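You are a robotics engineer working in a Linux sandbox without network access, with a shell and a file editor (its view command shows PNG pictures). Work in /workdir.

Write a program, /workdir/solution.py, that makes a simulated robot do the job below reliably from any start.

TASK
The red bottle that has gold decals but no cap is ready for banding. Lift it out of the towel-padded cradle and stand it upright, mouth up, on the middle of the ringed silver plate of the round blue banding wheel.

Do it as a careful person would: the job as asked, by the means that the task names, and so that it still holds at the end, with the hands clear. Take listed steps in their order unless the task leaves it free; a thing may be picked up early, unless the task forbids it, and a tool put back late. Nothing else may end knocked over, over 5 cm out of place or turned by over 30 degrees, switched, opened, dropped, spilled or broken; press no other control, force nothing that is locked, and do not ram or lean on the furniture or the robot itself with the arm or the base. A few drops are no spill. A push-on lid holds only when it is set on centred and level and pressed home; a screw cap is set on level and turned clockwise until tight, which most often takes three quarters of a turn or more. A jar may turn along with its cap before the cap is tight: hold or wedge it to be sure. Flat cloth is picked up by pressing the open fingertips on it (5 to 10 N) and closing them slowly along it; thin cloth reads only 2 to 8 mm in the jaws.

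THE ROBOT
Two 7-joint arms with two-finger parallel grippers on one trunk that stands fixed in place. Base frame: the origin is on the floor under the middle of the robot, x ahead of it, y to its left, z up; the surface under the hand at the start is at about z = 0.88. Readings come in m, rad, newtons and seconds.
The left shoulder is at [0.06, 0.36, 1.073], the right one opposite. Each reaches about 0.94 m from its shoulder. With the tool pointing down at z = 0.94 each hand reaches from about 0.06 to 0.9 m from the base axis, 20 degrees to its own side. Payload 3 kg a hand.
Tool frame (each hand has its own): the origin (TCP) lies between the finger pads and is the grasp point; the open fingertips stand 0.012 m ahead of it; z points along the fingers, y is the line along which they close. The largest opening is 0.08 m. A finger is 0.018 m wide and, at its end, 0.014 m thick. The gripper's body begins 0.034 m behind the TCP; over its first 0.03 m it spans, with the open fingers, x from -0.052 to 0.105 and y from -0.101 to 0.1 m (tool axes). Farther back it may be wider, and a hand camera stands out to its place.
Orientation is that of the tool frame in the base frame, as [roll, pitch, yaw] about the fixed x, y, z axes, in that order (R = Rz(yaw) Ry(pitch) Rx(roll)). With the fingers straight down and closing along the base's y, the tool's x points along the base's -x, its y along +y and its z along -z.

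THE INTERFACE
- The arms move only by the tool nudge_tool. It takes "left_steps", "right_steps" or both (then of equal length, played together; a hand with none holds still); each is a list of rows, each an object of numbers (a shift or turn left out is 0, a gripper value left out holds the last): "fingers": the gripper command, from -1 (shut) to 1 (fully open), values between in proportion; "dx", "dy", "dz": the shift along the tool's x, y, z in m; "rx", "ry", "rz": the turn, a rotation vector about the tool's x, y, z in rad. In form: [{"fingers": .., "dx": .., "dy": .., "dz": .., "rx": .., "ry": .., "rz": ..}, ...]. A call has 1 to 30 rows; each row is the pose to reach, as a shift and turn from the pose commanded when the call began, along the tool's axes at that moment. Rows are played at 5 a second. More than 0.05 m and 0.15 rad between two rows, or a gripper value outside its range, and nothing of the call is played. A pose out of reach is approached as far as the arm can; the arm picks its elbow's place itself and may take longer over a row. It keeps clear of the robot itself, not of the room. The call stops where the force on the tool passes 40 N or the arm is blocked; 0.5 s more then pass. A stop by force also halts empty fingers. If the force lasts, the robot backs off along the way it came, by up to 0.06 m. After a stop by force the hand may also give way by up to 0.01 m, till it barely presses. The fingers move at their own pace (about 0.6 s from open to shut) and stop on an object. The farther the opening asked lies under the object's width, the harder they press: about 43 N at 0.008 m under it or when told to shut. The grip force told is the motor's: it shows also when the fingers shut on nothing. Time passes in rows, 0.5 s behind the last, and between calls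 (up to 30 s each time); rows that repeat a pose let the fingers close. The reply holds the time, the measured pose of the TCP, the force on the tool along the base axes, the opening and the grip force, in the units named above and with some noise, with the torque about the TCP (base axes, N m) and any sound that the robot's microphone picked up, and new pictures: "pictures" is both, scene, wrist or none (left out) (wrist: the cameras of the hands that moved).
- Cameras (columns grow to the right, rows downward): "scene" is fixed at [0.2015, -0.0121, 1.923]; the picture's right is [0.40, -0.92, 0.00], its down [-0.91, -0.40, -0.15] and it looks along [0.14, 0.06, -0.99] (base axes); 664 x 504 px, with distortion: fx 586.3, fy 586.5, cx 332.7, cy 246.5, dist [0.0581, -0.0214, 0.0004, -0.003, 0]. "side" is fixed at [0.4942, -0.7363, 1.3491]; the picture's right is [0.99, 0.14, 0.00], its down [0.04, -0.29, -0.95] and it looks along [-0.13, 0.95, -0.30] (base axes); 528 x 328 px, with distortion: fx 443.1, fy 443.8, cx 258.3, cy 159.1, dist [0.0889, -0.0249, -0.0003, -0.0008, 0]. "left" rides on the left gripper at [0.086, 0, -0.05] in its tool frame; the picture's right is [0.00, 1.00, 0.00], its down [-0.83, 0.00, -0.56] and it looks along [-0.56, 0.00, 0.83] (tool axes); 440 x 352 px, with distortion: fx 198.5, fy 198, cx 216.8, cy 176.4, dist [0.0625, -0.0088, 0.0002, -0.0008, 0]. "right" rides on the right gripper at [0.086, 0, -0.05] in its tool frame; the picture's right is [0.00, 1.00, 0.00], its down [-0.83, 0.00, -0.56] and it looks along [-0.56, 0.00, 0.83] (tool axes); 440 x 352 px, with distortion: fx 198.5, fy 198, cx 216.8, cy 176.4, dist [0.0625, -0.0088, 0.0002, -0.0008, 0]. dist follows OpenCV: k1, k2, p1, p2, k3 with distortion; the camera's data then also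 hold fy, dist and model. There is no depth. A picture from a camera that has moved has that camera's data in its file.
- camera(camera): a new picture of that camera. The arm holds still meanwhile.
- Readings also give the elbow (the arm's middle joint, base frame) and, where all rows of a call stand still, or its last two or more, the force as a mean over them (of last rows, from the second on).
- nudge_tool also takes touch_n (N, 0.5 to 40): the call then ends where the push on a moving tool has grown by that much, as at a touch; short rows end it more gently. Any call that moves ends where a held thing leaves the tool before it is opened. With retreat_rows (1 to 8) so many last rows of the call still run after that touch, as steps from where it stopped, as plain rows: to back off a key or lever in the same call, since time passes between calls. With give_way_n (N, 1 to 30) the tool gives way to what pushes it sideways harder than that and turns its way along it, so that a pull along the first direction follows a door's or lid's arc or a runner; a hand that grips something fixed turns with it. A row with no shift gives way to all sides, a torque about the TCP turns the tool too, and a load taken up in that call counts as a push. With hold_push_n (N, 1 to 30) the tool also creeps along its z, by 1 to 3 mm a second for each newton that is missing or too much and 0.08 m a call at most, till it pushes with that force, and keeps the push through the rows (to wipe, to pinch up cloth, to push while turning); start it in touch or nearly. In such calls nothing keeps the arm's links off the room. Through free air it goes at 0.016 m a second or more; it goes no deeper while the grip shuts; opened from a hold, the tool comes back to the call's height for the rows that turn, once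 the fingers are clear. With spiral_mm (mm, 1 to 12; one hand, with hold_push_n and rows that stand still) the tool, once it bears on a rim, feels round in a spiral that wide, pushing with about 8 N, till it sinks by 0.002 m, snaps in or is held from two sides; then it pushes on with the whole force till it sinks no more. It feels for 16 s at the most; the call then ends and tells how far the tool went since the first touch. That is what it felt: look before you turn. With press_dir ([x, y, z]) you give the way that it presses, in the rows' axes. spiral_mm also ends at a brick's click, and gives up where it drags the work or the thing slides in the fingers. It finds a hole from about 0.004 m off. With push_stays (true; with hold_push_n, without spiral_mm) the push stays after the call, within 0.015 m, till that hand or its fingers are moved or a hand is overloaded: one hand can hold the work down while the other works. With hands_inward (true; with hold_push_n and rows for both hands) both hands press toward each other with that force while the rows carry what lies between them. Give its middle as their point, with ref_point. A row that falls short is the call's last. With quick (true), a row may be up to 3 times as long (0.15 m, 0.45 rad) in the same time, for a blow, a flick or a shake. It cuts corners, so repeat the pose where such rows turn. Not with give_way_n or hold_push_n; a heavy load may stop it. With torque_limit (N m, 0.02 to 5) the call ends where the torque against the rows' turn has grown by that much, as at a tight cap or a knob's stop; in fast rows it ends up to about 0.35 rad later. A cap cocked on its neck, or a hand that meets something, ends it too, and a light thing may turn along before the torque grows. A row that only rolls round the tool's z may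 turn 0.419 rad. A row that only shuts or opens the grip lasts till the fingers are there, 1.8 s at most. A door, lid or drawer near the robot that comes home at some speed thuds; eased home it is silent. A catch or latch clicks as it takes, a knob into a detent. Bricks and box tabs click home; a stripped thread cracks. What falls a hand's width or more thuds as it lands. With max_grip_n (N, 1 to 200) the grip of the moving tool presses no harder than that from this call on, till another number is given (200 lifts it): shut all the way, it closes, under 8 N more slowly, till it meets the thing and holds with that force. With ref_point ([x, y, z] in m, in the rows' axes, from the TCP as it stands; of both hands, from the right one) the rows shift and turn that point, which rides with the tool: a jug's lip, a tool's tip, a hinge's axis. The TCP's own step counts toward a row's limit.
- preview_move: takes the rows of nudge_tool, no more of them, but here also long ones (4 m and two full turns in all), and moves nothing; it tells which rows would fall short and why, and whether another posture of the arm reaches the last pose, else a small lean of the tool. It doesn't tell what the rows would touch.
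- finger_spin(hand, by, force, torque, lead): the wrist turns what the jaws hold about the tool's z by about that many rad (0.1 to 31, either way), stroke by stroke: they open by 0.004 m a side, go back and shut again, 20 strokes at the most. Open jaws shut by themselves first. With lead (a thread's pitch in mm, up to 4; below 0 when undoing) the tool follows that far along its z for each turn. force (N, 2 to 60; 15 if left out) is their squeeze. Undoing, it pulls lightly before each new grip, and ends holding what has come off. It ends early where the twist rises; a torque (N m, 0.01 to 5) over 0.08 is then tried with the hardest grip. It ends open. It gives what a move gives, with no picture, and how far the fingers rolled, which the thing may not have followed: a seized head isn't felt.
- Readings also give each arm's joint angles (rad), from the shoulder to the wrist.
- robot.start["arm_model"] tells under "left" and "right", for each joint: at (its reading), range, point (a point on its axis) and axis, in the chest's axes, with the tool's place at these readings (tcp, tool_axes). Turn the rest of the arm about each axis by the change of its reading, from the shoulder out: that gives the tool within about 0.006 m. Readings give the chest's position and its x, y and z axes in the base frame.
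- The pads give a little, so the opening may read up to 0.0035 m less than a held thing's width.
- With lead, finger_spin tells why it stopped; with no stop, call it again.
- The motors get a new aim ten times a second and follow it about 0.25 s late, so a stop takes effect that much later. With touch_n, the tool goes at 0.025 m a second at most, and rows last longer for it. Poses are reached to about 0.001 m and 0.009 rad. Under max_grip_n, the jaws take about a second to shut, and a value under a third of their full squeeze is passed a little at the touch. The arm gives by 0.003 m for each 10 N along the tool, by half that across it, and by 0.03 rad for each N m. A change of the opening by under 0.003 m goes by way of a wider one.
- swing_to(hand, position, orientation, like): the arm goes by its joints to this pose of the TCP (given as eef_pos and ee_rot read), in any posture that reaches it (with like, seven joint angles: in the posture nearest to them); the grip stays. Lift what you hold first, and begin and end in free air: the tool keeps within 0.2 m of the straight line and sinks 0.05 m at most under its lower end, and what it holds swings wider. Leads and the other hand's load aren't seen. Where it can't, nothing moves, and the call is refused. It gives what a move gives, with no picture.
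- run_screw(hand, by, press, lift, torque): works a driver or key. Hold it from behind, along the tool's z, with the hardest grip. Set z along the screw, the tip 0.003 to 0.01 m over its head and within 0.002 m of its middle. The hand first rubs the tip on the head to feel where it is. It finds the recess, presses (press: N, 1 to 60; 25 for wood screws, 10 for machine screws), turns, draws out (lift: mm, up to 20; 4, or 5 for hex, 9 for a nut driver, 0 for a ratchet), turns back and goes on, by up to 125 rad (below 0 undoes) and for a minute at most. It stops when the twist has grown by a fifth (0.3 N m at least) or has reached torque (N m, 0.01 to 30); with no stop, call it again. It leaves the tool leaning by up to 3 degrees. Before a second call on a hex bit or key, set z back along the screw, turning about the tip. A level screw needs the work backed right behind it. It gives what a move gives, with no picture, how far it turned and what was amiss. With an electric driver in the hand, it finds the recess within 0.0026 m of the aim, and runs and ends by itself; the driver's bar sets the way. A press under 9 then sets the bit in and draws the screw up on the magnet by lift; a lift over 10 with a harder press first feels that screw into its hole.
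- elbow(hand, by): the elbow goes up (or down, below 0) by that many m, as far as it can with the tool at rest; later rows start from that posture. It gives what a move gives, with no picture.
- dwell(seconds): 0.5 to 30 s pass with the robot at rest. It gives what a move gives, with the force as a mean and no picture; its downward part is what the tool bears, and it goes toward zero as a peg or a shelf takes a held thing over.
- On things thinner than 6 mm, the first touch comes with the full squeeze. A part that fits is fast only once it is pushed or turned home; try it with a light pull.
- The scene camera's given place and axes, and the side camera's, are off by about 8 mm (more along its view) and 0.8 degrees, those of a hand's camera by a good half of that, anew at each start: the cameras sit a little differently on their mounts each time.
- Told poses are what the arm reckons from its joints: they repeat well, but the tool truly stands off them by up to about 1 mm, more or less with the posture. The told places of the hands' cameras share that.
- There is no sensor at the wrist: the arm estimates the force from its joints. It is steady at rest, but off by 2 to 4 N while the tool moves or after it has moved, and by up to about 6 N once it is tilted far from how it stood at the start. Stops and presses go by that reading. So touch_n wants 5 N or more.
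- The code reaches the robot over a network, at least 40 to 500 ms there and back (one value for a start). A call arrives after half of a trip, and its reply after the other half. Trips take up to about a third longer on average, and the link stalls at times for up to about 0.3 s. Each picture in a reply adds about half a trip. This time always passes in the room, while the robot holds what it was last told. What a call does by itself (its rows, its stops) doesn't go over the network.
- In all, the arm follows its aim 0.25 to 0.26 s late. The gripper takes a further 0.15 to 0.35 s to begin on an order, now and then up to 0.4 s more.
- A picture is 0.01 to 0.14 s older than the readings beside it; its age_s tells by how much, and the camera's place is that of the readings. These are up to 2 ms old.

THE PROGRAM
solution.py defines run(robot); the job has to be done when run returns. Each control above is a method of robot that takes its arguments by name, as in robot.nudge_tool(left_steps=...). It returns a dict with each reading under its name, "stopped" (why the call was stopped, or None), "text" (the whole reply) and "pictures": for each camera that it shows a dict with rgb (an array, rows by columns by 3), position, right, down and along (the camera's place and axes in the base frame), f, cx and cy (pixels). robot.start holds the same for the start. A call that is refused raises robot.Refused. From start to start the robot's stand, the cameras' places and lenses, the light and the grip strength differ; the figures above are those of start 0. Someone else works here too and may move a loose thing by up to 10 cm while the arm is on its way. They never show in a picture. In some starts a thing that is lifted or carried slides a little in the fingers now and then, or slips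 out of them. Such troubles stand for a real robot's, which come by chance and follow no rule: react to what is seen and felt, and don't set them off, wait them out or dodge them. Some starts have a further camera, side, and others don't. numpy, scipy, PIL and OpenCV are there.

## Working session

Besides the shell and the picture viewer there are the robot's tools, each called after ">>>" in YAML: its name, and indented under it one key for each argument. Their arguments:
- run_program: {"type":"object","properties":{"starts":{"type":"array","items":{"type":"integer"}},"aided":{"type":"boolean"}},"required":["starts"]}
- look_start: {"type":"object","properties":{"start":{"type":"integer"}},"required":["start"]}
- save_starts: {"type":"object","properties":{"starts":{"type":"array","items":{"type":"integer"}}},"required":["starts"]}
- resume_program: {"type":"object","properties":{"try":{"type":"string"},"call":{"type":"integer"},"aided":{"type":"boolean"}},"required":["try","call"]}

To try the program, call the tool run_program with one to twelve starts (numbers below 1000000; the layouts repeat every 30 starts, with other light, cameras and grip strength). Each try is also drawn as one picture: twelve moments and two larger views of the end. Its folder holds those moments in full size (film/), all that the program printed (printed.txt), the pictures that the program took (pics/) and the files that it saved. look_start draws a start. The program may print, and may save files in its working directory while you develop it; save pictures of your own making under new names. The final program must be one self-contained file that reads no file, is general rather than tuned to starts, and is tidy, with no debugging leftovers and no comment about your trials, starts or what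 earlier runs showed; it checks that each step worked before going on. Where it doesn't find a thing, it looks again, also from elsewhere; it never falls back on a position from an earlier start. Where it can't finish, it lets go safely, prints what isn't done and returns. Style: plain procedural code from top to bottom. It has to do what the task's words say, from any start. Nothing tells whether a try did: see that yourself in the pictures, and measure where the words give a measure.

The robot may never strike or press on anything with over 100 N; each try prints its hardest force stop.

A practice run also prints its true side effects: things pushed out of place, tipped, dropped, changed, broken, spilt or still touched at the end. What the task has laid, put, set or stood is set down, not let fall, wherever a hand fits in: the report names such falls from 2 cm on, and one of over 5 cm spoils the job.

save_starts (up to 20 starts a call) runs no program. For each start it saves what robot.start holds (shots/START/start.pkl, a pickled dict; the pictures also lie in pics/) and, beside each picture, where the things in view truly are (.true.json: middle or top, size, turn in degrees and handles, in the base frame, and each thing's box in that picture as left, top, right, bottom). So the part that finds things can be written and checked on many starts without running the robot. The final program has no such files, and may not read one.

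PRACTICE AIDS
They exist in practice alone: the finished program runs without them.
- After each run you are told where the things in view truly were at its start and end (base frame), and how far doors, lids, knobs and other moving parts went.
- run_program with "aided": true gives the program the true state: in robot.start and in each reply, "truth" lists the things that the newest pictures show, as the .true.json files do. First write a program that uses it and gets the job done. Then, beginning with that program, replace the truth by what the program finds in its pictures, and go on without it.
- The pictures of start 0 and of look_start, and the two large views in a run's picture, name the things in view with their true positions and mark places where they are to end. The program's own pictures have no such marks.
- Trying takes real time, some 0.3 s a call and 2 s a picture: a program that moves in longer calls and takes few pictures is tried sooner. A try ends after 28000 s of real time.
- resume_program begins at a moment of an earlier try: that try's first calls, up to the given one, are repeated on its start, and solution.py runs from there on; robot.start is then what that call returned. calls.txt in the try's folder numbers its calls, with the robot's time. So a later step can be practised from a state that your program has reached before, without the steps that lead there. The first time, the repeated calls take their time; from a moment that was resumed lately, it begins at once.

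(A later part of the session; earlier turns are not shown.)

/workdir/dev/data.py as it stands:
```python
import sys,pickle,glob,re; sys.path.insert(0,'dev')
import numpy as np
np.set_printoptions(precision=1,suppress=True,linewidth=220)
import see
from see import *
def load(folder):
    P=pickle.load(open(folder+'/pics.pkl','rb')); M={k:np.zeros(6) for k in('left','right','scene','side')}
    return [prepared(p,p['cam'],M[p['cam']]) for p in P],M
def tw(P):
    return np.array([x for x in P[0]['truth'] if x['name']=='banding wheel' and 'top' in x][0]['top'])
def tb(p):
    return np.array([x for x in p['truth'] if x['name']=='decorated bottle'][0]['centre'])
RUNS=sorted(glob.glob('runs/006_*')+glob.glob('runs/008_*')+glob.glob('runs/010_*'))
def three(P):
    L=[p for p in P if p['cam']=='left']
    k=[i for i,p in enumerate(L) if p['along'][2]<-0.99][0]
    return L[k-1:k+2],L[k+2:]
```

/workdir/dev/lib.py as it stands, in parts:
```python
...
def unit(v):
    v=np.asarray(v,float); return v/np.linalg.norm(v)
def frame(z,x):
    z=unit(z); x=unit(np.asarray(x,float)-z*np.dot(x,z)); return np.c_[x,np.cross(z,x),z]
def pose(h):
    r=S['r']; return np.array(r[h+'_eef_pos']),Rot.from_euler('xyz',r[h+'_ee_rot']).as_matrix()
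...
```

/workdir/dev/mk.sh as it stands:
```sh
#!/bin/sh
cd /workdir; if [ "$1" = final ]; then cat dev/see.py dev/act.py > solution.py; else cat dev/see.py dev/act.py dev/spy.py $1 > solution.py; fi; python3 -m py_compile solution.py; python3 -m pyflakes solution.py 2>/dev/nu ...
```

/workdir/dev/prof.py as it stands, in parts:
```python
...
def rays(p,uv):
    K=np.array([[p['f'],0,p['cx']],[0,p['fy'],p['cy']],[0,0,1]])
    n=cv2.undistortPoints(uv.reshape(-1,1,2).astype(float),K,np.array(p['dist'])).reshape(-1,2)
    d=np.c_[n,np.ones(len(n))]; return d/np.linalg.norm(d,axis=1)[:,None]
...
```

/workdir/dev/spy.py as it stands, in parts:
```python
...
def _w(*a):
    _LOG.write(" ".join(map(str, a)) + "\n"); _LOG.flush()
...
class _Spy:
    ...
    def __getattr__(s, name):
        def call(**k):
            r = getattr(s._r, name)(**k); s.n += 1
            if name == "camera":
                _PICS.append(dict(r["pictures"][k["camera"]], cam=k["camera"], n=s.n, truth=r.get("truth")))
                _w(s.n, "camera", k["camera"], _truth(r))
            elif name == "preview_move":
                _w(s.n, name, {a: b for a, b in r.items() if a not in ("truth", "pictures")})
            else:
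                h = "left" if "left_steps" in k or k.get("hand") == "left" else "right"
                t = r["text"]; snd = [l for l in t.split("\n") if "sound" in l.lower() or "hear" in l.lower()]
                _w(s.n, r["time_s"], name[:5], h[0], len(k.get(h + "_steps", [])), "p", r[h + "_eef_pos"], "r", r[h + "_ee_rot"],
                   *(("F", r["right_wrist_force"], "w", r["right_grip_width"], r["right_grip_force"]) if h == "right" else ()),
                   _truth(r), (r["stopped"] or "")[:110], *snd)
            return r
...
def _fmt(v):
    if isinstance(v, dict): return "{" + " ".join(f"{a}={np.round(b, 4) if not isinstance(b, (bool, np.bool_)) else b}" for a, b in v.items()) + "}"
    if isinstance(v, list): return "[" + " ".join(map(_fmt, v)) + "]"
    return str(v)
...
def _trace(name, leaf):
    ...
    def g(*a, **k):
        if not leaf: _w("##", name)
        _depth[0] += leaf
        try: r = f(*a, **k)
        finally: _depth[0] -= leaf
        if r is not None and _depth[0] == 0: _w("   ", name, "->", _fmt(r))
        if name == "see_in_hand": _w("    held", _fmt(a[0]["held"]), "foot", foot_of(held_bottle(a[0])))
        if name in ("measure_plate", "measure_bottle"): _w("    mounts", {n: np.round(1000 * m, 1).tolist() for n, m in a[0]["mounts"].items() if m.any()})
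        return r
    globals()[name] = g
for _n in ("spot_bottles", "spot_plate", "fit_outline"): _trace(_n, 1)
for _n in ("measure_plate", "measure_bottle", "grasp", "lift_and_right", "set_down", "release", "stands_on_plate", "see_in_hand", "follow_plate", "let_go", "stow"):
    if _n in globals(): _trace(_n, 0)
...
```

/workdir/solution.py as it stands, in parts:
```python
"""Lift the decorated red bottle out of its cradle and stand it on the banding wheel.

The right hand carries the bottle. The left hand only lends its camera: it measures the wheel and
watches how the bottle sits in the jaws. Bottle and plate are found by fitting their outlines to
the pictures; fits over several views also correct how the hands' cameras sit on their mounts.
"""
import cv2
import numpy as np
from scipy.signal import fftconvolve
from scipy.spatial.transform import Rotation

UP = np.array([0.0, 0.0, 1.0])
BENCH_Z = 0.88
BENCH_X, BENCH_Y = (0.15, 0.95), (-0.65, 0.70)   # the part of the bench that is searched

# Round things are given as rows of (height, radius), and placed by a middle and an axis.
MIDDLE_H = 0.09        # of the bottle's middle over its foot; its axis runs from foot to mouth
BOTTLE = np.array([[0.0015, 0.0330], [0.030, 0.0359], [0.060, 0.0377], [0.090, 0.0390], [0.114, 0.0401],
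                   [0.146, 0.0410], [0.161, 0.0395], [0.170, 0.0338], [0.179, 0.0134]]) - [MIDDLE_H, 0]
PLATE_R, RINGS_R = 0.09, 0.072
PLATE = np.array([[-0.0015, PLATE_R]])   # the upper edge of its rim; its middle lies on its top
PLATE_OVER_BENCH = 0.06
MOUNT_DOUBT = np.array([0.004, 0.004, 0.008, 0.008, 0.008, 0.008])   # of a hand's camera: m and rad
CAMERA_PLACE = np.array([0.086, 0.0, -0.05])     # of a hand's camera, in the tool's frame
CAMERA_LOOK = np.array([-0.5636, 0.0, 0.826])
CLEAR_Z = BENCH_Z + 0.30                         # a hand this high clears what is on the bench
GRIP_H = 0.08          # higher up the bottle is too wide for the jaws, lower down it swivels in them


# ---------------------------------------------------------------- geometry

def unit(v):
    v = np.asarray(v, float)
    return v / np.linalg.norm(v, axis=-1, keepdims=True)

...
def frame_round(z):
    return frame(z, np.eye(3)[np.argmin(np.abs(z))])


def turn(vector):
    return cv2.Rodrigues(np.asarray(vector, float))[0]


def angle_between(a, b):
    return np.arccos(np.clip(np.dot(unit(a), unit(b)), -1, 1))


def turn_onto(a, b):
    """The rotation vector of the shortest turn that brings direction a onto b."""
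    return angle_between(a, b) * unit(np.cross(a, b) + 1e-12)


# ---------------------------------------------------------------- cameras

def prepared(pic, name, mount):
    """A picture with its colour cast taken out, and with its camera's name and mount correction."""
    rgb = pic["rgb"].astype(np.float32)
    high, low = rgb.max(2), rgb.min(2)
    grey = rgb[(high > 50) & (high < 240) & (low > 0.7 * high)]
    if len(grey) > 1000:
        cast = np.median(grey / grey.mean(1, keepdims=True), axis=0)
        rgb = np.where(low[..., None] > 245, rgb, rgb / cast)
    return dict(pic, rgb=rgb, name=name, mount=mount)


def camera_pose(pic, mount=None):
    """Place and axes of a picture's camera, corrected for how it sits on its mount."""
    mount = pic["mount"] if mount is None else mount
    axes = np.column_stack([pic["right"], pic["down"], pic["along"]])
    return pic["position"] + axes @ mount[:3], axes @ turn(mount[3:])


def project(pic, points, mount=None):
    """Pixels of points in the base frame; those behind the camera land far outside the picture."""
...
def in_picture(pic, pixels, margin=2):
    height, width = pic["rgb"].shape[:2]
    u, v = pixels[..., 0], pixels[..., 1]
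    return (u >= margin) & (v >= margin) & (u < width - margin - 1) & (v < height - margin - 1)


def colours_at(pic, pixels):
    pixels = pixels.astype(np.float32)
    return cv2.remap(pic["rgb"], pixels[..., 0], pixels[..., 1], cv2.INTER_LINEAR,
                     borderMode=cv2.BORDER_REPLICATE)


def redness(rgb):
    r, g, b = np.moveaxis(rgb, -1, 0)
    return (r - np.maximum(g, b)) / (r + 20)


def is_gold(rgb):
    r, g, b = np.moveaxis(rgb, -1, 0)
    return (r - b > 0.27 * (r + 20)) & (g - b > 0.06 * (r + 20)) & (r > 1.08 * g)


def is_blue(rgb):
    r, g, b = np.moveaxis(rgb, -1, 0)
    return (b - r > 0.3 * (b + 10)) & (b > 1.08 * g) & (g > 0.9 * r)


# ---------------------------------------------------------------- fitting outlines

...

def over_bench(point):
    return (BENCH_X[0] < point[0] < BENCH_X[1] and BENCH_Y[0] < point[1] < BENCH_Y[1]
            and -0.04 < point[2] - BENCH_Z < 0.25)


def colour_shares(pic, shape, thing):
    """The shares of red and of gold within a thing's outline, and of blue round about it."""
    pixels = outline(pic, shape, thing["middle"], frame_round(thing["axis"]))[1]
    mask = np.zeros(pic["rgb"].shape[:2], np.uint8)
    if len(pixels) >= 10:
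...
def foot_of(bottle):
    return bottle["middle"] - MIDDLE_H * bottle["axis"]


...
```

```bash
cd /workdir && cp dev/see.py dev/see_v1.py && cp dev/act.py dev/act_v1.py && python3 - <<'E'
s=open('dev/see.py').read()
head='''"""Lift the decorated red bottle out of its cradle and stand it on the banding wheel.

The right hand carries the bottle. The left hand only lends its camera: it measures the wheel and
watches how the bottle sits in the jaws. Measuring from several sides also corrects how the hands'
cameras sit on their mounts. A step that fails its check raises RuntimeError, and run tries anew.
"""
import cv2
import numpy as np
from scipy.signal import fftconvolve
from scipy.spatial.transform import Rotation

UP = np.array([0.0, 0.0, 1.0])
BENCH_Z = 0.88
BENCH_X, BENCH_Y = (0.15, 0.95), (-0.65, 0.70)   # the part of the bench that is searched
CARRY_Z = BENCH_Z + 0.215                        # a bottle gripped this high clears cradle and trays
CLEAR_Z = BENCH_Z + 0.30                         # an empty hand this high clears all on the bench

# The bottle's red body: its radius at each height over the foot.
BODY_H = np.array([0.0015, 0.030, 0.060, 0.090, 0.114, 0.146, 0.161, 0.170, 0.179])
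BODY_R = np.array([0.0330, 0.0359, 0.0377, 0.0390, 0.0401, 0.0410, 0.0395, 0.0338, 0.0134])
MIDDLE_H = 0.09    # a bottle's pose is this point of its axis, and the axis from foot to mouth
GRIP_H = 0.08      # higher up the bottle is too wide for the jaws, lower down it swivels in them
MOUTH_H = 0.195

PLATE_R, RINGS_R = 0.0895, 0.072
PLATE_OVER_BENCH = 0.06

# A hand's camera in the tool's frame, and how far it may sit off that (m and rad, its own axes).
CAMERA_PLACE = np.array([0.086, 0.0, -0.05])
CAMERA_LOOK = np.array([-0.5636, 0.0, 0.826])
MOUNT_DOUBT = np.array([0.004, 0.004, 0.008, 0.008, 0.008, 0.008])


'''
mid=s[s.index('# ---------------------------------------------------------------- geometry'):s.index('# ---------------------------------------------------------------- fitting outlines')]
tail='''# ---------------------------------------------------------------- seeing the bottle

def standing_at(foot):
    return {"middle": foot + MIDDLE_H * UP, "axis": UP}


def point_of(bottle, height):
    return bottle["middle"] + (height - MIDDLE_H) * bottle["axis"]


def outline(pic, middle, axes):
    """The body's outline in a picture: its points in the bottle's frame, their pixels and outward normals."""
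    around = np.linspace(0, 2 * np.pi, 90, endpoint=False)
    body = np.column_stack([np.outer(BODY_R, np.cos(around)).ravel(), np.outer(BODY_R, np.sin(around)).ravel(),
                            np.repeat(BODY_H - MIDDLE_H, len(around))])
    sight = middle + body @ axes.T - camera_pose(pic)[0]
    local = sight @ frame_round(sight[np.argmin(np.linalg.norm(sight, axis=1))])
    flat = local[:, :2] / np.maximum(local[:, 2:], 1e-4)
    ring = body[cv2.convexHull(flat.astype(np.float32), returnPoints=False)[:, 0]]
    ring = np.vstack([ring, ring[:1]])
    length = np.r_[0, np.cumsum(np.linalg.norm(np.diff(ring, axis=0), axis=1))]
    at = np.linspace(0, length[-1], 180, endpoint=False)
    points = np.column_stack([np.interp(at, length, ring[:, k]) for k in range(3)])
    pixels = project(pic, middle + points @ axes.T)
    tangent = np.roll(pixels, -1, 0) - np.roll(pixels, 1, 0) + 1e-9
    seen = in_picture(pic, pixels, 3)
    return points[seen], pixels[seen], unit(np.column_stack([tangent[:, 1], -tangent[:, 0]]))[seen]


def red_edges(pic, pixels, normals, span):
    """How many pixels along each normal the bottle's colours end, and whether that end is a clear one."""
    offsets = np.arange(-span - 5, span + 5.01, 0.5)
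    rgb = colours_at(pic, pixels[:, None] + offsets[:, None] * normals[:, None])
    red = redness(rgb)
    inside = np.where(is_gold(rgb), 0.5, np.clip((red - 0.17) / 0.1, -1, 1))
    end = np.argmax(np.cumsum(inside, 1), 1)
    row, near = np.arange(len(pixels))[:, None], np.clip(end, 7, len(offsets) - 10)[:, None]
    # The red pales toward the rim, so the edge is the sharpest step in colour near that end.
    window, tone = near + np.arange(-3, 6), np.sqrt(rgb + 5)
    step = np.linalg.norm(tone[row, window + 1] - tone[row, window - 1], axis=2)
    weight = np.maximum(step - 0.7 * step.max(1, keepdims=True), 1e-9)
    clear = ((end == near[:, 0]) & (step.max(1) > 0.6) & (red[row, near - np.arange(8)].max(1) > 0.25)
             & (inside[row, near + 8][:, 0] < 0))
    return (weight * offsets[window]).sum(1) / weight.sum(1), clear


def fit_bottle(pics, bottle, reach, jaws=None, calibrate=False):
    """Fit the body's outline to the red edges that lie within `reach` metres of it in pictures of one camera.

    Held in jaws that close along `jaws`, the bottle can slide and swivel but stays centred. With
    `calibrate`, the camera's mount is corrected too. Gives the pose and the outline's matched share.
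    """
    if jaws is None:
        axes, doubt = frame_round(bottle["axis"]), (0.04, 0.04, 0.04, 0.15, 0.15)
    else:
        axes, doubt = frame(bottle["axis"], jaws), (0.0003, 0.01, 0.02, 0.2, 0.005)
    spread = np.r_[doubt, MOUNT_DOUBT * (1.0 if calibrate else 0.1)]
    mount, x = pics[0]["mount"], np.zeros(len(spread))

    def placed(x):
        return bottle["middle"] + axes @ x[:3], axes @ turn([x[3], x[4], 0])

    def misses(x, edges):
        at, turned = placed(x)
        return np.concatenate([np.sum((project(pic, at + points @ turned.T, mount + x[5:]) - found) * across, 1)
                               for pic, points, found, across in edges])

    for shrink in (1, 1, 0.7, 0.5, 0.3, 0.15, 0.0, 0.0):
        at, turned = placed(x)
        edges, sampled = [], 0
        for pic in pics:
            points, pixels, normals = outline(dict(pic, mount=mount + x[5:]), at, turned)
            if len(points) < 10:
                continue
            span = int(np.clip(shrink * reach * pic["f"] / np.linalg.norm(at - pic["position"]), 3, 40))
            offset, clear = red_edges(pic, pixels, normals, span)
            found = pixels + offset[:, None] * normals
            edges.append((pic, points[clear], found[clear], normals[clear] / (0.2 * span)))
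            sampled += len(points)
        if sum(len(edge[1]) for edge in edges) < 15:
            return dict(bottle, matched=0.0)
        for _ in range(3):
            miss = misses(x, edges)
            slope = np.column_stack([(misses(x + 1e-5 * e, edges) - miss) / 1e-5 for e in np.eye(len(x))])
            weighted = slope.T * 0.3 / (1 + miss ** 2)
            x = x - np.linalg.solve(weighted @ slope + np.diag(spread ** -2.0), weighted @ miss + x / spread ** 2)
    matched = np.sum(np.abs(misses(x, edges)) < 2) / sampled
    if calibrate:
        mount += x[5:]
    at, turned = placed(x)
    return {"middle": at, "axis": turned[:, 2], "matched": matched}


def bottle_stayed(pic, bottle):
    again = fit_bottle([pic], bottle, 0.008)
    return again["matched"] > 0.45 and np.linalg.norm(again["middle"] - bottle["middle"]) < 0.008


def bottle_guesses(pic, contour):
    """Poses, lying either way round or standing, that would give a red patch of this shape."""
    sight = rays(pic, contour)
    view = frame_round(sight.mean(0))
    local = sight @ view
    corners = cv2.boxPoints(cv2.minAreaRect((local[:, :2] / local[:, 2:]).astype(np.float32)))
    short, long = sorted([corners[1] - corners[0], corners[2] - corners[1]], key=np.linalg.norm)
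    distance = 2 * BODY_R.max() / max(np.linalg.norm(short), 1e-3)
    centre = camera_pose(pic)[0] + distance * view @ np.r_[corners.mean(0), 1]
    if not over_bench(np.r_[centre[:2], np.clip(BENCH_Z, centre[2] - 0.15, centre[2] + 0.15)]):
        return []
    level = unit(np.cross(view[:, :2] @ short, UP) + 1e-9)
    guesses = [{"middle": centre, "axis": UP}]
    for axis in (unit(level + 0.15 * UP), unit(-level + 0.15 * UP)):
        foreshortening = max(np.linalg.norm(np.cross(axis, view[:, 2])), 0.5)
        half = min(0.5 * distance * np.linalg.norm(long) / foreshortening, 0.1)
        guesses.append({"middle": centre + (half + MIDDLE_H - BODY_H[-1]) * axis, "axis": axis})
    return guesses


def appearance(pic, bottle):
    """Whether a bottle is red with gold decals and without a gold cap, and whether it lies on the blue towel."""
    axes = frame_round(bottle["axis"])
    mask = np.zeros(pic["rgb"].shape[:2], np.uint8)
    cv2.fillConvexPoly(mask, cv2.convexHull(np.round(outline(pic, bottle["middle"], axes)[1]).astype(np.int32)), 1)
    width = int(np.clip(0.02 * pic["f"] / np.linalg.norm(bottle["middle"] - pic["position"]), 2, 30))
    within = pic["rgb"][cv2.erode(mask, np.ones((3, 3))) > 0]
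    round_about = pic["rgb"][cv2.dilate(mask, np.ones((2 * width + 1,) * 2)) > mask]
    if min(len(within), len(round_about)) == 0:
        return False, False
    mouth = point_of(bottle, MOUTH_H) + 0.007 * (np.indices((3, 3, 3)).reshape(3, -1).T - 1)
    capped = is_gold(colours_at(pic, project(pic, mouth)[None])).mean() > 0.75
    decorated = np.mean(redness(within) > 0.3) > 0.4 and is_gold(within).mean() > 0.015
    return decorated and not capped, is_blue(round_about).mean() > 0.05


def spot_bottles(pic):
    """The decorated bottles without a cap that a picture shows on the bench, the clearest first."""
    red = cv2.morphologyEx((redness(pic["rgb"]) > 0.35).astype(np.uint8), cv2.MORPH_OPEN, np.ones((2, 2)))
    red = cv2.morphologyEx(red, cv2.MORPH_CLOSE, np.ones((5, 5)))
    patches = sorted(cv2.findContours(red, cv2.RETR_EXTERNAL, cv2.CHAIN_APPROX_NONE)[0], key=cv2.contourArea)
    bottles = []
    for patch in patches[-6:]:
        guesses = bottle_guesses(pic, patch) if cv2.contourArea(patch) > 250 else []
        if not guesses:
            continue
        bottle = max((fit_bottle([pic], guess, 0.03) for guess in guesses), key=lambda fit: fit["matched"])
        if bottle["matched"] > 0.5 and over_bench(bottle["middle"]):
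            wanted, on_towel = appearance(pic, bottle)
            if wanted:
                bottles.append(dict(bottle, on_towel=on_towel))
    return sorted(bottles, key=lambda bottle: -bottle["matched"])


# ---------------------------------------------------------------- seeing the wheel

def level_edges(pic, xs, ys, z):
    """The picture's edges on a level grid, as complex numbers: up to 1 long, at twice the edge's angle."""
    x, y = np.meshgrid(xs, ys)
    pixels = project(pic, np.stack([x, y, np.full_like(x, z)], -1))
    rgb = colours_at(pic, pixels)
    grey = cv2.GaussianBlur(np.log(rgb.mean(2) + 15), (0, 0), 1.0)
    edge = (cv2.Scharr(grey, -1, 1, 0) + 1j * cv2.Scharr(grey, -1, 0, 1)) / (32 * (xs[1] - xs[0]))
    usable = cv2.erode((in_picture(pic, pixels) & (redness(rgb) < 0.25)).astype(np.uint8), np.ones((5, 5)))
    return usable * edge ** 2 / (np.abs(edge) ** 2 + 8.0 ** 2)


def roundness(edges, step, inner, outer):
    """For each point of the grid, how well the edges between these radii run round it."""
    span = step * np.arange(-round(outer / step) - 1, round(outer / step) + 2)
    spoke = span[None] + 1j * span[:, None]
    band = np.clip(np.minimum(np.abs(spoke) - inner, outer - np.abs(spoke)) / step + 0.5, 0, 1)
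    return fftconvolve(edges, band * np.exp(-2j * np.angle(spoke)), mode="same").real / band.sum()


def spot_rings(pic, z):
    """The middle of the plate's rings on the level z, or None if the picture shows no such rings."""
    xs, ys = np.arange(*BENCH_X, 0.002), np.arange(*BENCH_Y, 0.002)
    score = roundness(level_edges(pic, xs, ys, z), 0.002, 0.008, RINGS_R)
    row, column = np.unravel_index(np.argmax(score), score.shape)
    return np.array([xs[column], ys[row], z]) if score.max() > 0.38 else None


def spot_plate(pic, z):
    """The plate's middle, told by its rim: a circle about the rings with no edges just outside it."""
    rings = spot_rings(pic, z)
    if rings is None:
        raise RuntimeError("the plate's rings do not show")
    span = np.linspace(-0.125, 0.125, 251)
    edges = level_edges(pic, rings[0] + span, rings[1] + span, z)
    sizes = np.linspace(0.94, 1.06, 13)
    score = np.array([roundness(edges, 0.001, r - 0.002, r + 0.002) - roundness(edges, 0.001, r + 0.006, r + 0.012)
                      for r in PLATE_R * sizes])
    score[:, np.hypot(span[None], span[:, None]) > 0.015] = 0
    if score.max() < 0.35:
        raise RuntimeError("the plate's rim does not show")
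    size, row, column = np.unravel_index(np.argmax(score), score.shape)
    origin = camera_pose(pic)[0]
    return origin + (rings + [span[column], span[row], 0] - origin) / sizes[size]


def triangulate(pics, points, z):
    """The point, at about height z, that one camera saw at these places; corrects that camera's mount."""
    rows = [np.hstack([np.zeros((6, 3)), np.diag(1 / MOUNT_DOUBT)]), np.eye(9)[2:3] / 0.005]
    wanted = [np.zeros(6), [z / 0.005]]
    for pic, point in zip(pics, points):
        origin, axes = camera_pose(pic)
        local = (point - origin) @ axes
        weights = (frame_round(local) / [0.0015, 0.0015, 0.01]).T
        rows.append(weights @ np.hstack([axes.T, -np.eye(3), np.cross(np.eye(3), local)]))
        wanted.append(weights @ (point @ axes))
    rows, wanted = np.vstack(rows), np.concatenate(wanted)
    x = np.linalg.lstsq(rows, wanted, rcond=None)[0]
    if np.abs(rows @ x - wanted).max() > 4:
        raise RuntimeError("the views of the wheel do not agree")
    pics[0]["mount"] += x[3:]
    return x[:3]


def plate_stayed(pic, plate):
    """Whether the plate, even if half hidden, still lies where it did in the picture kept with it."""
    x, y, z = plate["middle"]
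    span, wide = np.linspace(-0.1, 0.1, 101), np.linspace(-0.22, 0.22, 221)
    before = level_edges(plate["pic"], x + span, y + span, z) * (np.hypot(span[None], span[:, None]) < PLATE_R + 0.004)
    score = fftconvolve(level_edges(pic, x + wide, y + wide, z), before[::-1, ::-1].conj(), mode="valid").real
    centre = len(score) // 2
    in_place = score[centre - 1:centre + 2, centre - 1:centre + 2].max()
    return in_place > max(0.95 * score.max(), 0.12 * np.sum(np.abs(before) ** 2))
'''
mid=mid.replace('''# ---------------------------------------------------------------- cameras

def prepared(pic, name, mount):
    """A picture with its colour cast taken out, and with its camera's name and mount correction."""''','''def over_bench(point):
    return (BENCH_X[0] < point[0] < BENCH_X[1] and BENCH_Y[0] < point[1] < BENCH_Y[1]
            and -0.04 < point[2] - BENCH_Z < 0.25)


# ---------------------------------------------------------------- cameras

def prepared(pic, mount):
    """A picture with its colour cast taken out, tied to the correction of its camera's mount."""''').replace("rgb=rgb, name=name, mount=mount","rgb=rgb, mount=mount")
open('dev/see.py','w').write(head+mid+tail)
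E
cat > dev/act.py <<'E'


# ---------------------------------------------------------------- moving and looking

def command(rig, name, **arguments):
    """Call the robot and keep its readings; gives why the call was stopped, or None."""
    reply = getattr(rig["robot"], name)(**arguments)
    rig["now"].update(reply)
    return reply["stopped"]


def picture(rig, camera):
    command(rig, "camera", camera=camera)
    return prepared(rig["now"]["pictures"][camera], rig["mounts"][camera])


def tool_pose(rig, hand):
    axes = Rotation.from_euler("xyz", rig["now"][hand + "_ee_rot"]).as_matrix()
    return np.array(rig["now"][hand + "_eef_pos"]), axes


def tool_down(heading):
    return frame(-UP, [np.cos(heading), np.sin(heading), 0])


def tool_level(bearing):
    return frame([np.cos(bearing), np.sin(bearing), 0], UP)


def middle_heading(rig, hand, position):
    """The heading of a downward tool at which the wrist is in the middle of its range."""
    arm = rig["robot"].start["arm_model"][hand]
    outward = position - np.array(arm["point"][1]) - rig["now"]["chest position"]
    sense = -np.sign(np.dot(arm["axis"][6], arm["tool_axes"][2]))
    return np.arctan2(outward[1], outward[0]) + np.pi + sense * np.mean(arm["range"][6])


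def attitude(rig, hand, position, axes):
    """The tool's heading, counted as the wrist can turn to it, and its lean away from straight down."""
    lean = turn_onto(axes.T @ -UP, UP)
    down = axes @ turn(-lean)
    middle = middle_heading(rig, hand, position)
    return np.r_[middle + (np.arctan2(down[1, 0], down[0, 0]) - middle + np.pi) % (2 * np.pi) - np.pi, lean]


def row_to(rig, hand, position, axes):
    here, here_axes = tool_pose(rig, hand)
    change = np.r_[(position - here) @ here_axes, Rotation.from_matrix(here_axes.T @ axes).as_rotvec()]
    return dict(zip(("dx", "dy", "dz", "rx", "ry", "rz"), change.tolist()))


def move(rig, hand, position, axes=None, step=0.035, swing=0.12, **options):
    """Go along a straight line, `step` m and `swing` rad a row at most; gives why it stopped, or None."""
    here, here_axes = tool_pose(rig, hand)
    first = attitude(rig, hand, here, here_axes)
    last = first if axes is None else attitude(rig, hand, position, axes)
    turning = abs(last[0] - first[0]) + np.linalg.norm(last[1:] - first[1:])
    count = int(max(np.linalg.norm(position - here) / step, turning / swing)) + 1
    way = list(zip(np.linspace(here, position, count + 1), np.linspace(first, last, count + 1)))[1:]
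    rows = [row_to(rig, hand, at, tool_down(turned[0]) @ turn(turned[1:])) for at, turned in way[:20]]
    stopped = command(rig, "nudge_tool", **{hand + "_steps": rows}, **options)
    if stopped or count == len(rows) or np.linalg.norm(tool_pose(rig, hand)[0] - way[len(rows) - 1][0]) > step:
        return stopped
    return move(rig, hand, position, axes, step, swing, **options)


def travel(rig, hand, position, axes=None, **pace):
    """A move through free air, which must not be stopped."""
    stopped = move(rig, hand, position, axes, **pace)
    if stopped:
        raise RuntimeError(f"a move {stopped}")


def reach_exactly(rig, position, axes, **pace):
    """A move of the right hand through free air, with what it fell short by made up."""
    for _ in range(3):
        travel(rig, "right", position, axes, **pace)
        here, here_axes = tool_pose(rig, "right")
        off, askew = np.linalg.norm(here - position), Rotation.from_matrix(here_axes.T @ axes).magnitude()
        if off < 0.001 and askew < 0.008:
            return
    if off > 0.004 or askew > 0.03:
        raise RuntimeError("the right hand cannot reach its pose")


def view(rig, hand, target, distance, axes):
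    """Take a picture of a point with a hand's camera, from that distance and with these tool axes."""
    travel(rig, hand, target - axes @ (CAMERA_PLACE + distance * CAMERA_LOOK), axes)
    return picture(rig, hand)


def set_fingers(rig, fingers):
    command(rig, "nudge_tool", right_steps=[{"fingers": fingers}])


def jaws_on_bottle(rig):
    return 0.066 < rig["now"]["right_grip_width"] and rig["now"]["right_grip_force"] > 5


def choose_bearing(rig, position):
    """A level direction in which the right hand can both reach this point and draw back from it."""
    for bearing in np.radians([20, 30, 10, 40, 0, -20]):
        axes = tool_level(bearing)
        way = (position + 0.045 * UP, position - 0.015 * UP, position - 0.015 * UP - 0.08 * axes[:, 2])
        reply = rig["robot"].preview_move(right_steps=[row_to(rig, "right", at, axes) for at in way])
        if "fall short" not in reply["text"]:
            return bearing
    raise RuntimeError("the right hand cannot get there from the side")


# ---------------------------------------------------------------- measuring the wheel

def find_plate(rig):
    """A first place of the plate, with the left hand going over the bench if need be."""
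    for lookout in (None, (0.5, 0.5), (0.45, 0.25), (0.7, 0.35)):
        if lookout:
            travel(rig, "left", np.r_[lookout, CLEAR_Z + 0.08], tool_down(np.pi))
        for camera in ("left", "scene"):
            middle = spot_rings(picture(rig, camera), BENCH_Z + PLATE_OVER_BENCH)
            if middle is not None:
                return middle
    raise RuntimeError("the banding wheel is nowhere to be seen")


def watch(rig, middle):
    """A picture from where the left hand sees the plate and what is held over it."""
    return view(rig, "left", middle, 0.43, tool_down(np.pi / 2))


def measure_plate(rig):
    """The plate's middle from four views of the left camera, which then stays to watch it."""
    rig["mounts"]["left"] = np.zeros(6)
    middle = find_plate(rig)
    camera_down = turn(turn_onto(CAMERA_LOOK, UP))
    pics = [view(rig, "left", middle, 0.33, tool_down(4.4) @ camera_down),
            view(rig, "left", middle, 0.35, tool_down(np.pi)),
            view(rig, "left", middle, 0.33, tool_down(1.8) @ camera_down),
            watch(rig, middle)]
    return {"middle": triangulate(pics, [spot_plate(pic, middle[2]) for pic in pics], middle[2]), "pic": pics[-1]}


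# ---------------------------------------------------------------- taking the bottle

def find_bottle(rig):
    """A first pose of the bottle, with the right hand going over the bench if need be."""
    for tries, lookout in enumerate((None, (0.6, -0.35), (0.45, -0.3), (0.4, -0.05), (0.65, -0.05))):
        if lookout:
            travel(rig, "right", np.r_[lookout, CLEAR_Z + 0.08], tool_down(np.pi))
        for camera in rig["mounts"]:
            for bottle in spot_bottles(picture(rig, camera)):
                if bottle["on_towel"] or tries >= 2:
                    return bottle
    raise RuntimeError("the decorated bottle is nowhere to be seen")


def grasp_pose(rig, bottle):
    """Just under the bottle's balance point, the camera toward its mouth; from the side if it stands."""
    position, axis = point_of(bottle, GRIP_H), bottle["axis"]
    inward = tool_level(choose_bearing(rig, position))[:, 2] if axis[2] > 0.9 else -UP
    return position, frame(inward - axis * np.dot(inward, axis), axis)


def measure_bottle(rig):
    """The bottle's pose from three views of the right camera, which ends in front of the grasp."""
    rig["mounts"]["right"] = np.zeros(6)
    bottle, pics = find_bottle(rig), []
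    left = tool_pose(rig, "left")[0]
    if left[1] < bottle["middle"][1] + 0.35:
        travel(rig, "left", np.array([left[0], min(bottle["middle"][1] + 0.35, BENCH_Y[1]), left[2]]))
    for turned, distance in ((2.7, 0.30), (1.4, 0.28)):
        heading = attitude(rig, "right", *grasp_pose(rig, bottle))[0]
        heading += np.copysign(turned, middle_heading(rig, "right", bottle["middle"]) - heading)
        pics.append(view(rig, "right", bottle["middle"], distance + 0.04 * bottle["axis"][2], tool_down(heading)))
        near = [other for other in spot_bottles(pics[-1]) if np.linalg.norm(other["middle"] - bottle["middle"]) < 0.2]
        if not near:
            raise RuntimeError("the bottle was lost from sight")
        bottle = near[0]
    position, axes = grasp_pose(rig, bottle)
    position = position - 0.11 * axes[:, 2]
    travel(rig, "right", np.r_[position[:2], tool_pose(rig, "right")[0][2]], axes)
    travel(rig, "right", position, axes)
    pics.append(picture(rig, "right"))
    bottle = fit_bottle(pics, bottle, 0.02, calibrate=True)
    if not all(bottle_stayed(pic, bottle) for pic in pics):
        raise RuntimeError("the views of the bottle do not agree")
    return bottle


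def grasp(rig, bottle):
    """Bring the open jaws round the bottle till the palm touches it, and shut them."""
    position, axes = grasp_pose(rig, bottle)
    inward = axes[:, 2]
    reach_exactly(rig, position - 0.06 * inward, axes)
    if not bottle_stayed(picture(rig, "right"), bottle):
        raise RuntimeError("the bottle has moved")
    if not move(rig, "right", position - 0.02 * inward, axes, step=0.005, touch_n=8):
        move(rig, "right", position + 0.008 * inward, axes, step=0.002, touch_n=8)
    here = tool_pose(rig, "right")[0]
    if np.dot(position - here, inward) > 0.012:
        raise RuntimeError("a finger met something on the way in")
    travel(rig, "right", here - 0.002 * inward)
    set_fingers(rig, -1)
    if not jaws_on_bottle(rig):
        raise RuntimeError("the jaws did not shut on the bottle")
    rig["held"] = {"middle": np.array([MIDDLE_H - GRIP_H, 0, 0.004]), "axis": np.array([1.0, 0, 0])}
    rig["taken_from"] = bottle, axes


# ---------------------------------------------------------------- carrying and setting down

def held_bottle(rig):
    position, axes = tool_pose(rig, "right")
    return {"middle": position + axes @ rig["held"]["middle"], "axis": axes @ rig["held"]["axis"]}


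def holding_pose(rig, bottle, axes):
    """The tool's pose, near these axes, that gives the held bottle this pose."""
    axes = turn(turn_onto(axes @ rig["held"]["axis"], bottle["axis"])) @ axes
    return bottle["middle"] - axes @ rig["held"]["middle"], axes


def carry(rig, position, axes=None, step=0.02):
    move_stopped = move(rig, "right", position, axes, step=step, swing=0.08)
    if not jaws_on_bottle(rig):
        raise RuntimeError("the bottle slipped out of the jaws")
    if move_stopped:
        raise RuntimeError(f"a move {move_stopped}")


def see_in_hand(rig, pic):
    """Take from a picture how the bottle has slid or swivelled in the jaws."""
    position, axes = tool_pose(rig, "right")
    seen = fit_bottle([pic], held_bottle(rig), 0.025, jaws=axes[:, 1])
    if seen["matched"] < 0.35 or not jaws_on_bottle(rig):
        raise RuntimeError("the bottle does not show in the jaws")
    rig["held"] = {"middle": (seen["middle"] - position) @ axes, "axis": seen["axis"] @ axes}


def lift(rig):
    carry(rig, np.r_[tool_pose(rig, "right")[0][:2], CARRY_Z], step=0.012)


def hold_upright_beside(rig, plate):
    """Lift the bottle, bring it beside the wheel with its mouth pointing ahead, and tip it upright."""
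    lift(rig)
    beside = np.r_[plate["middle"][:2] + [-0.05, -0.27], CARRY_Z]
    here, axes = tool_pose(rig, "right")
    carry(rig, beside, turn(-attitude(rig, "right", here, axes)[0] * UP) @ axes)
    carry(rig, beside, tool_level(0))


def plate_picture(rig, plate):
    pic = picture(rig, "left")
    if not plate_stayed(pic, plate):
        raise RuntimeError("the wheel has moved")
    return pic


def set_down(rig, plate):
    """Bring the bottle upright over the plate's middle and lower it till it touches."""
    axes = tool_level(choose_bearing(rig, plate["middle"] + GRIP_H * UP))

    def pose_at(height):
        return holding_pose(rig, standing_at(plate["middle"] + height * UP), axes)

    carry(rig, *pose_at(0.045))
    see_in_hand(rig, plate_picture(rig, plate))
    reach_exactly(rig, *pose_at(0.04))
    move(rig, "right", *pose_at(0.012), step=0.005, touch_n=8)
    see_in_hand(rig, plate_picture(rig, plate))
    touched = move(rig, "right", *pose_at(-0.015), step=0.002, touch_n=8)
    see_in_hand(rig, plate_picture(rig, plate))
    if not (touched and stands_on(held_bottle(rig), plate, 0.005)):
        raise RuntimeError("the bottle did not come down on the middle of the plate")


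def release(rig):
    """Open, go along the bottle to where it is slimmer, and draw the jaws off it."""
    bottle = held_bottle(rig)
    set_fingers(rig, 1)
    rig["held"] = None
    here, axes = tool_pose(rig, "right")
    here = here - bottle["axis"] * max(np.dot(here - point_of(bottle, 0.066), bottle["axis"]), 0)
    travel(rig, "right", here, step=0.004)
    travel(rig, "right", here - 0.02 * axes[:, 2], step=0.003)
    travel(rig, "right", here - 0.11 * axes[:, 2] + 0.02 * UP, step=0.015)


def stands_on(bottle, plate, slack):
    off = point_of(bottle, 0) - plate["middle"]
    return angle_between(bottle["axis"], UP) < 0.08 and np.linalg.norm(off[:2]) < slack and abs(off[2]) < 0.012


def confirm(rig, plate):
    """Check with a camera of each hand that the bottle stands by itself on the plate's middle."""
    for pic in (plate_picture(rig, plate), picture(rig, "right")):
        bottle = fit_bottle([pic], standing_at(plate["middle"]), 0.015)
        if bottle["matched"] < 0.45 or not stands_on(bottle, plate, 0.012):
            raise RuntimeError("the bottle is not seen standing on the middle of the plate")


# ---------------------------------------------------------------- after a setback

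def clear_hand(rig):
    """Open the empty right hand, draw it back and raise it."""
    rig["held"] = None
    set_fingers(rig, 1)
    here, axes = tool_pose(rig, "right")
    if here[2] < CLEAR_Z - 0.02:
        move(rig, "right", here - 0.07 * axes[:, 2], step=0.01)
        move(rig, "right", np.r_[tool_pose(rig, "right")[0][:2], CLEAR_Z + 0.04])
    command(rig, "dwell", seconds=2)


def put_back(rig):
    """Lay the held bottle down where it was taken from."""
    position, axes = holding_pose(rig, *rig["taken_from"])
    lift(rig)
    carry(rig, np.r_[position[:2], CARRY_Z])
    carry(rig, np.r_[position[:2], CARRY_Z], axes)
    move(rig, "right", position - 0.005 * UP, axes, step=0.003, touch_n=8)
    release(rig)


def attempt(rig):
    """Do the job from wherever things stand now."""
    if rig["plate"] is None:
        rig["plate"] = measure_plate(rig)
    if rig["held"] is None:
        grasp(rig, measure_bottle(rig))
    hold_upright_beside(rig, rig["plate"])
    if not plate_stayed(watch(rig, rig["plate"]["middle"]), rig["plate"]):
        rig["plate"] = measure_plate(rig)
    set_down(rig, rig["plate"])
    release(rig)
    confirm(rig, rig["plate"])


def run(robot):
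    cameras = [name for name in ("scene", "side", "right", "left") if name in robot.start["pictures"]]
    rig = {"robot": robot, "now": dict(robot.start), "mounts": {name: np.zeros(6) for name in cameras},
           "plate": None, "held": None, "taken_from": None}
    for _ in range(6):
        try:
            attempt(rig)
            print("Done: the bottle stands upright on the middle of the banding wheel.")
            return
        except (RuntimeError, robot.Refused) as setback:
            print(f"Setback: {setback}.")
        if not (rig["held"] and jaws_on_bottle(rig)):
            clear_hand(rig)
    if rig["held"]:
        try:
            put_back(rig)
        except (RuntimeError, robot.Refused) as setback:
            print(f"The bottle could not be put back: {setback}.")
    print("Not done: the bottle is not confirmed to stand on the middle of the banding wheel.")
E
python3 - <<'E'
s=open('/workdir/dev/spy.py').read()
s=s.replace('for _n in ("spot_bottles", "spot_plate", "fit_outline")','for _n in ("spot_bottles", "spot_plate", "spot_rings", "fit_bottle", "plate_stayed")')
s=s.replace('"lift_and_right", "set_down", "release", "stands_on_plate", "see_in_hand", "follow_plate", "let_go", "stow"','"hold_upright_beside", "set_down", "release", "confirm", "see_in_hand", "clear_hand", "put_back"')
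s=s.replace("foot_of(held_bottle(a[0]))","point_of(held_bottle(a[0]), 0)").replace("for a, b in v.items()) + \"}\"","for a, b in v.items() if a != 'pic') + \"}\"")
s=s.replace('''_w(s.n, name, {a: b for a, b in r.items() if a not in ("truth", "pictures")})''','''_w(s.n, name, r["text"][:150])''')
open('/workdir/dev/spy.py','w').write(s)
s=open('/workdir/dev/data.py').read()
s=s.replace("prepared(p,p['cam'],M[p['cam']])","prepared(p,M[p['cam']])")
open('/workdir/dev/data.py','w').write(s)
E
dev/mk.sh; cat > dev/t1.py <<'E'
from data import *
import json,time
def ld(s):
    d=pickle.load(open(f'shots/{s}/start.pkl','rb')); t=json.load(open(f'shots/{s}/pics/000_scene.true.json'))['things']
    c=np.array([x for x in t if x['name']=='decorated bottle'][0]['centre']); w=np.array([x for x in t if x['name']=='banding wheel' and 'top' in x][0]['top'])
    return {k:prepared(p,np.zeros(6)) for k,p in d['pictures'].items()},c,w
if __name__=='__main__':
  R={}
  for s in range(40):
    P,c,w=ld(s)
    for k in P:
        B=spot_bottles(P[k]); R.setdefault('b '+k,[]).append('/'.join('%d%s'%(1000*np.linalg.norm(b['middle']+.012*b['axis']-c),'' if b['on_towel'] else '*') for b in B) or '-')
        if k in('scene','left'):
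            m=spot_rings(P[k],0.94); R.setdefault('w '+k,[]).append('-' if m is None else '%d'%(1000*np.linalg.norm(m-w)))
  for k,v in R.items(): print(k,' '.join(v))
E
python3 dev/t1.py
```

```text
777 solution.py
b scene 10 22 14 16 10 19 13 8 26 20 13 11 14 21 6 20 15 14 10 10 24 16 13 - 21 12 5 13 - 8 14 8 17 9 32 - 14 15 13 24
w scene 9 17 10 13 16 3 17 5 30 11 21 15 10 19 7 21 11 18 14 16 17 15 20 19 18 11 11 14 11 12 13 6 5 12 19 17 16 11 9 12
b right - - - - 4 12 - 4* 10 - 4* 11* - - - 60* 15* 51* 1 - - 5* - 6 6* 7 11 10* 8 5 - 1* 5 7* 7 4 - 38* - 6
b left - - - - - - - - - - - - - - - - - - - - - - - - - - - - - - - - - - - - - - - -
w left 5 7 7 - 7 4 15 5 5 - 9 4 4 4 6 6 10 3 10 9 8 7 13 13 12 12 11 3 7 3 18 18 5 8 3 11 5 15 7 10
b side 6 21 16 - 22 11 9 17 12 8 9 12 16 11 - - - 20 13 4 - 13 12 9 40 - 15 11 16 16 20 10 19 4 6 3 5 18 25 -
```

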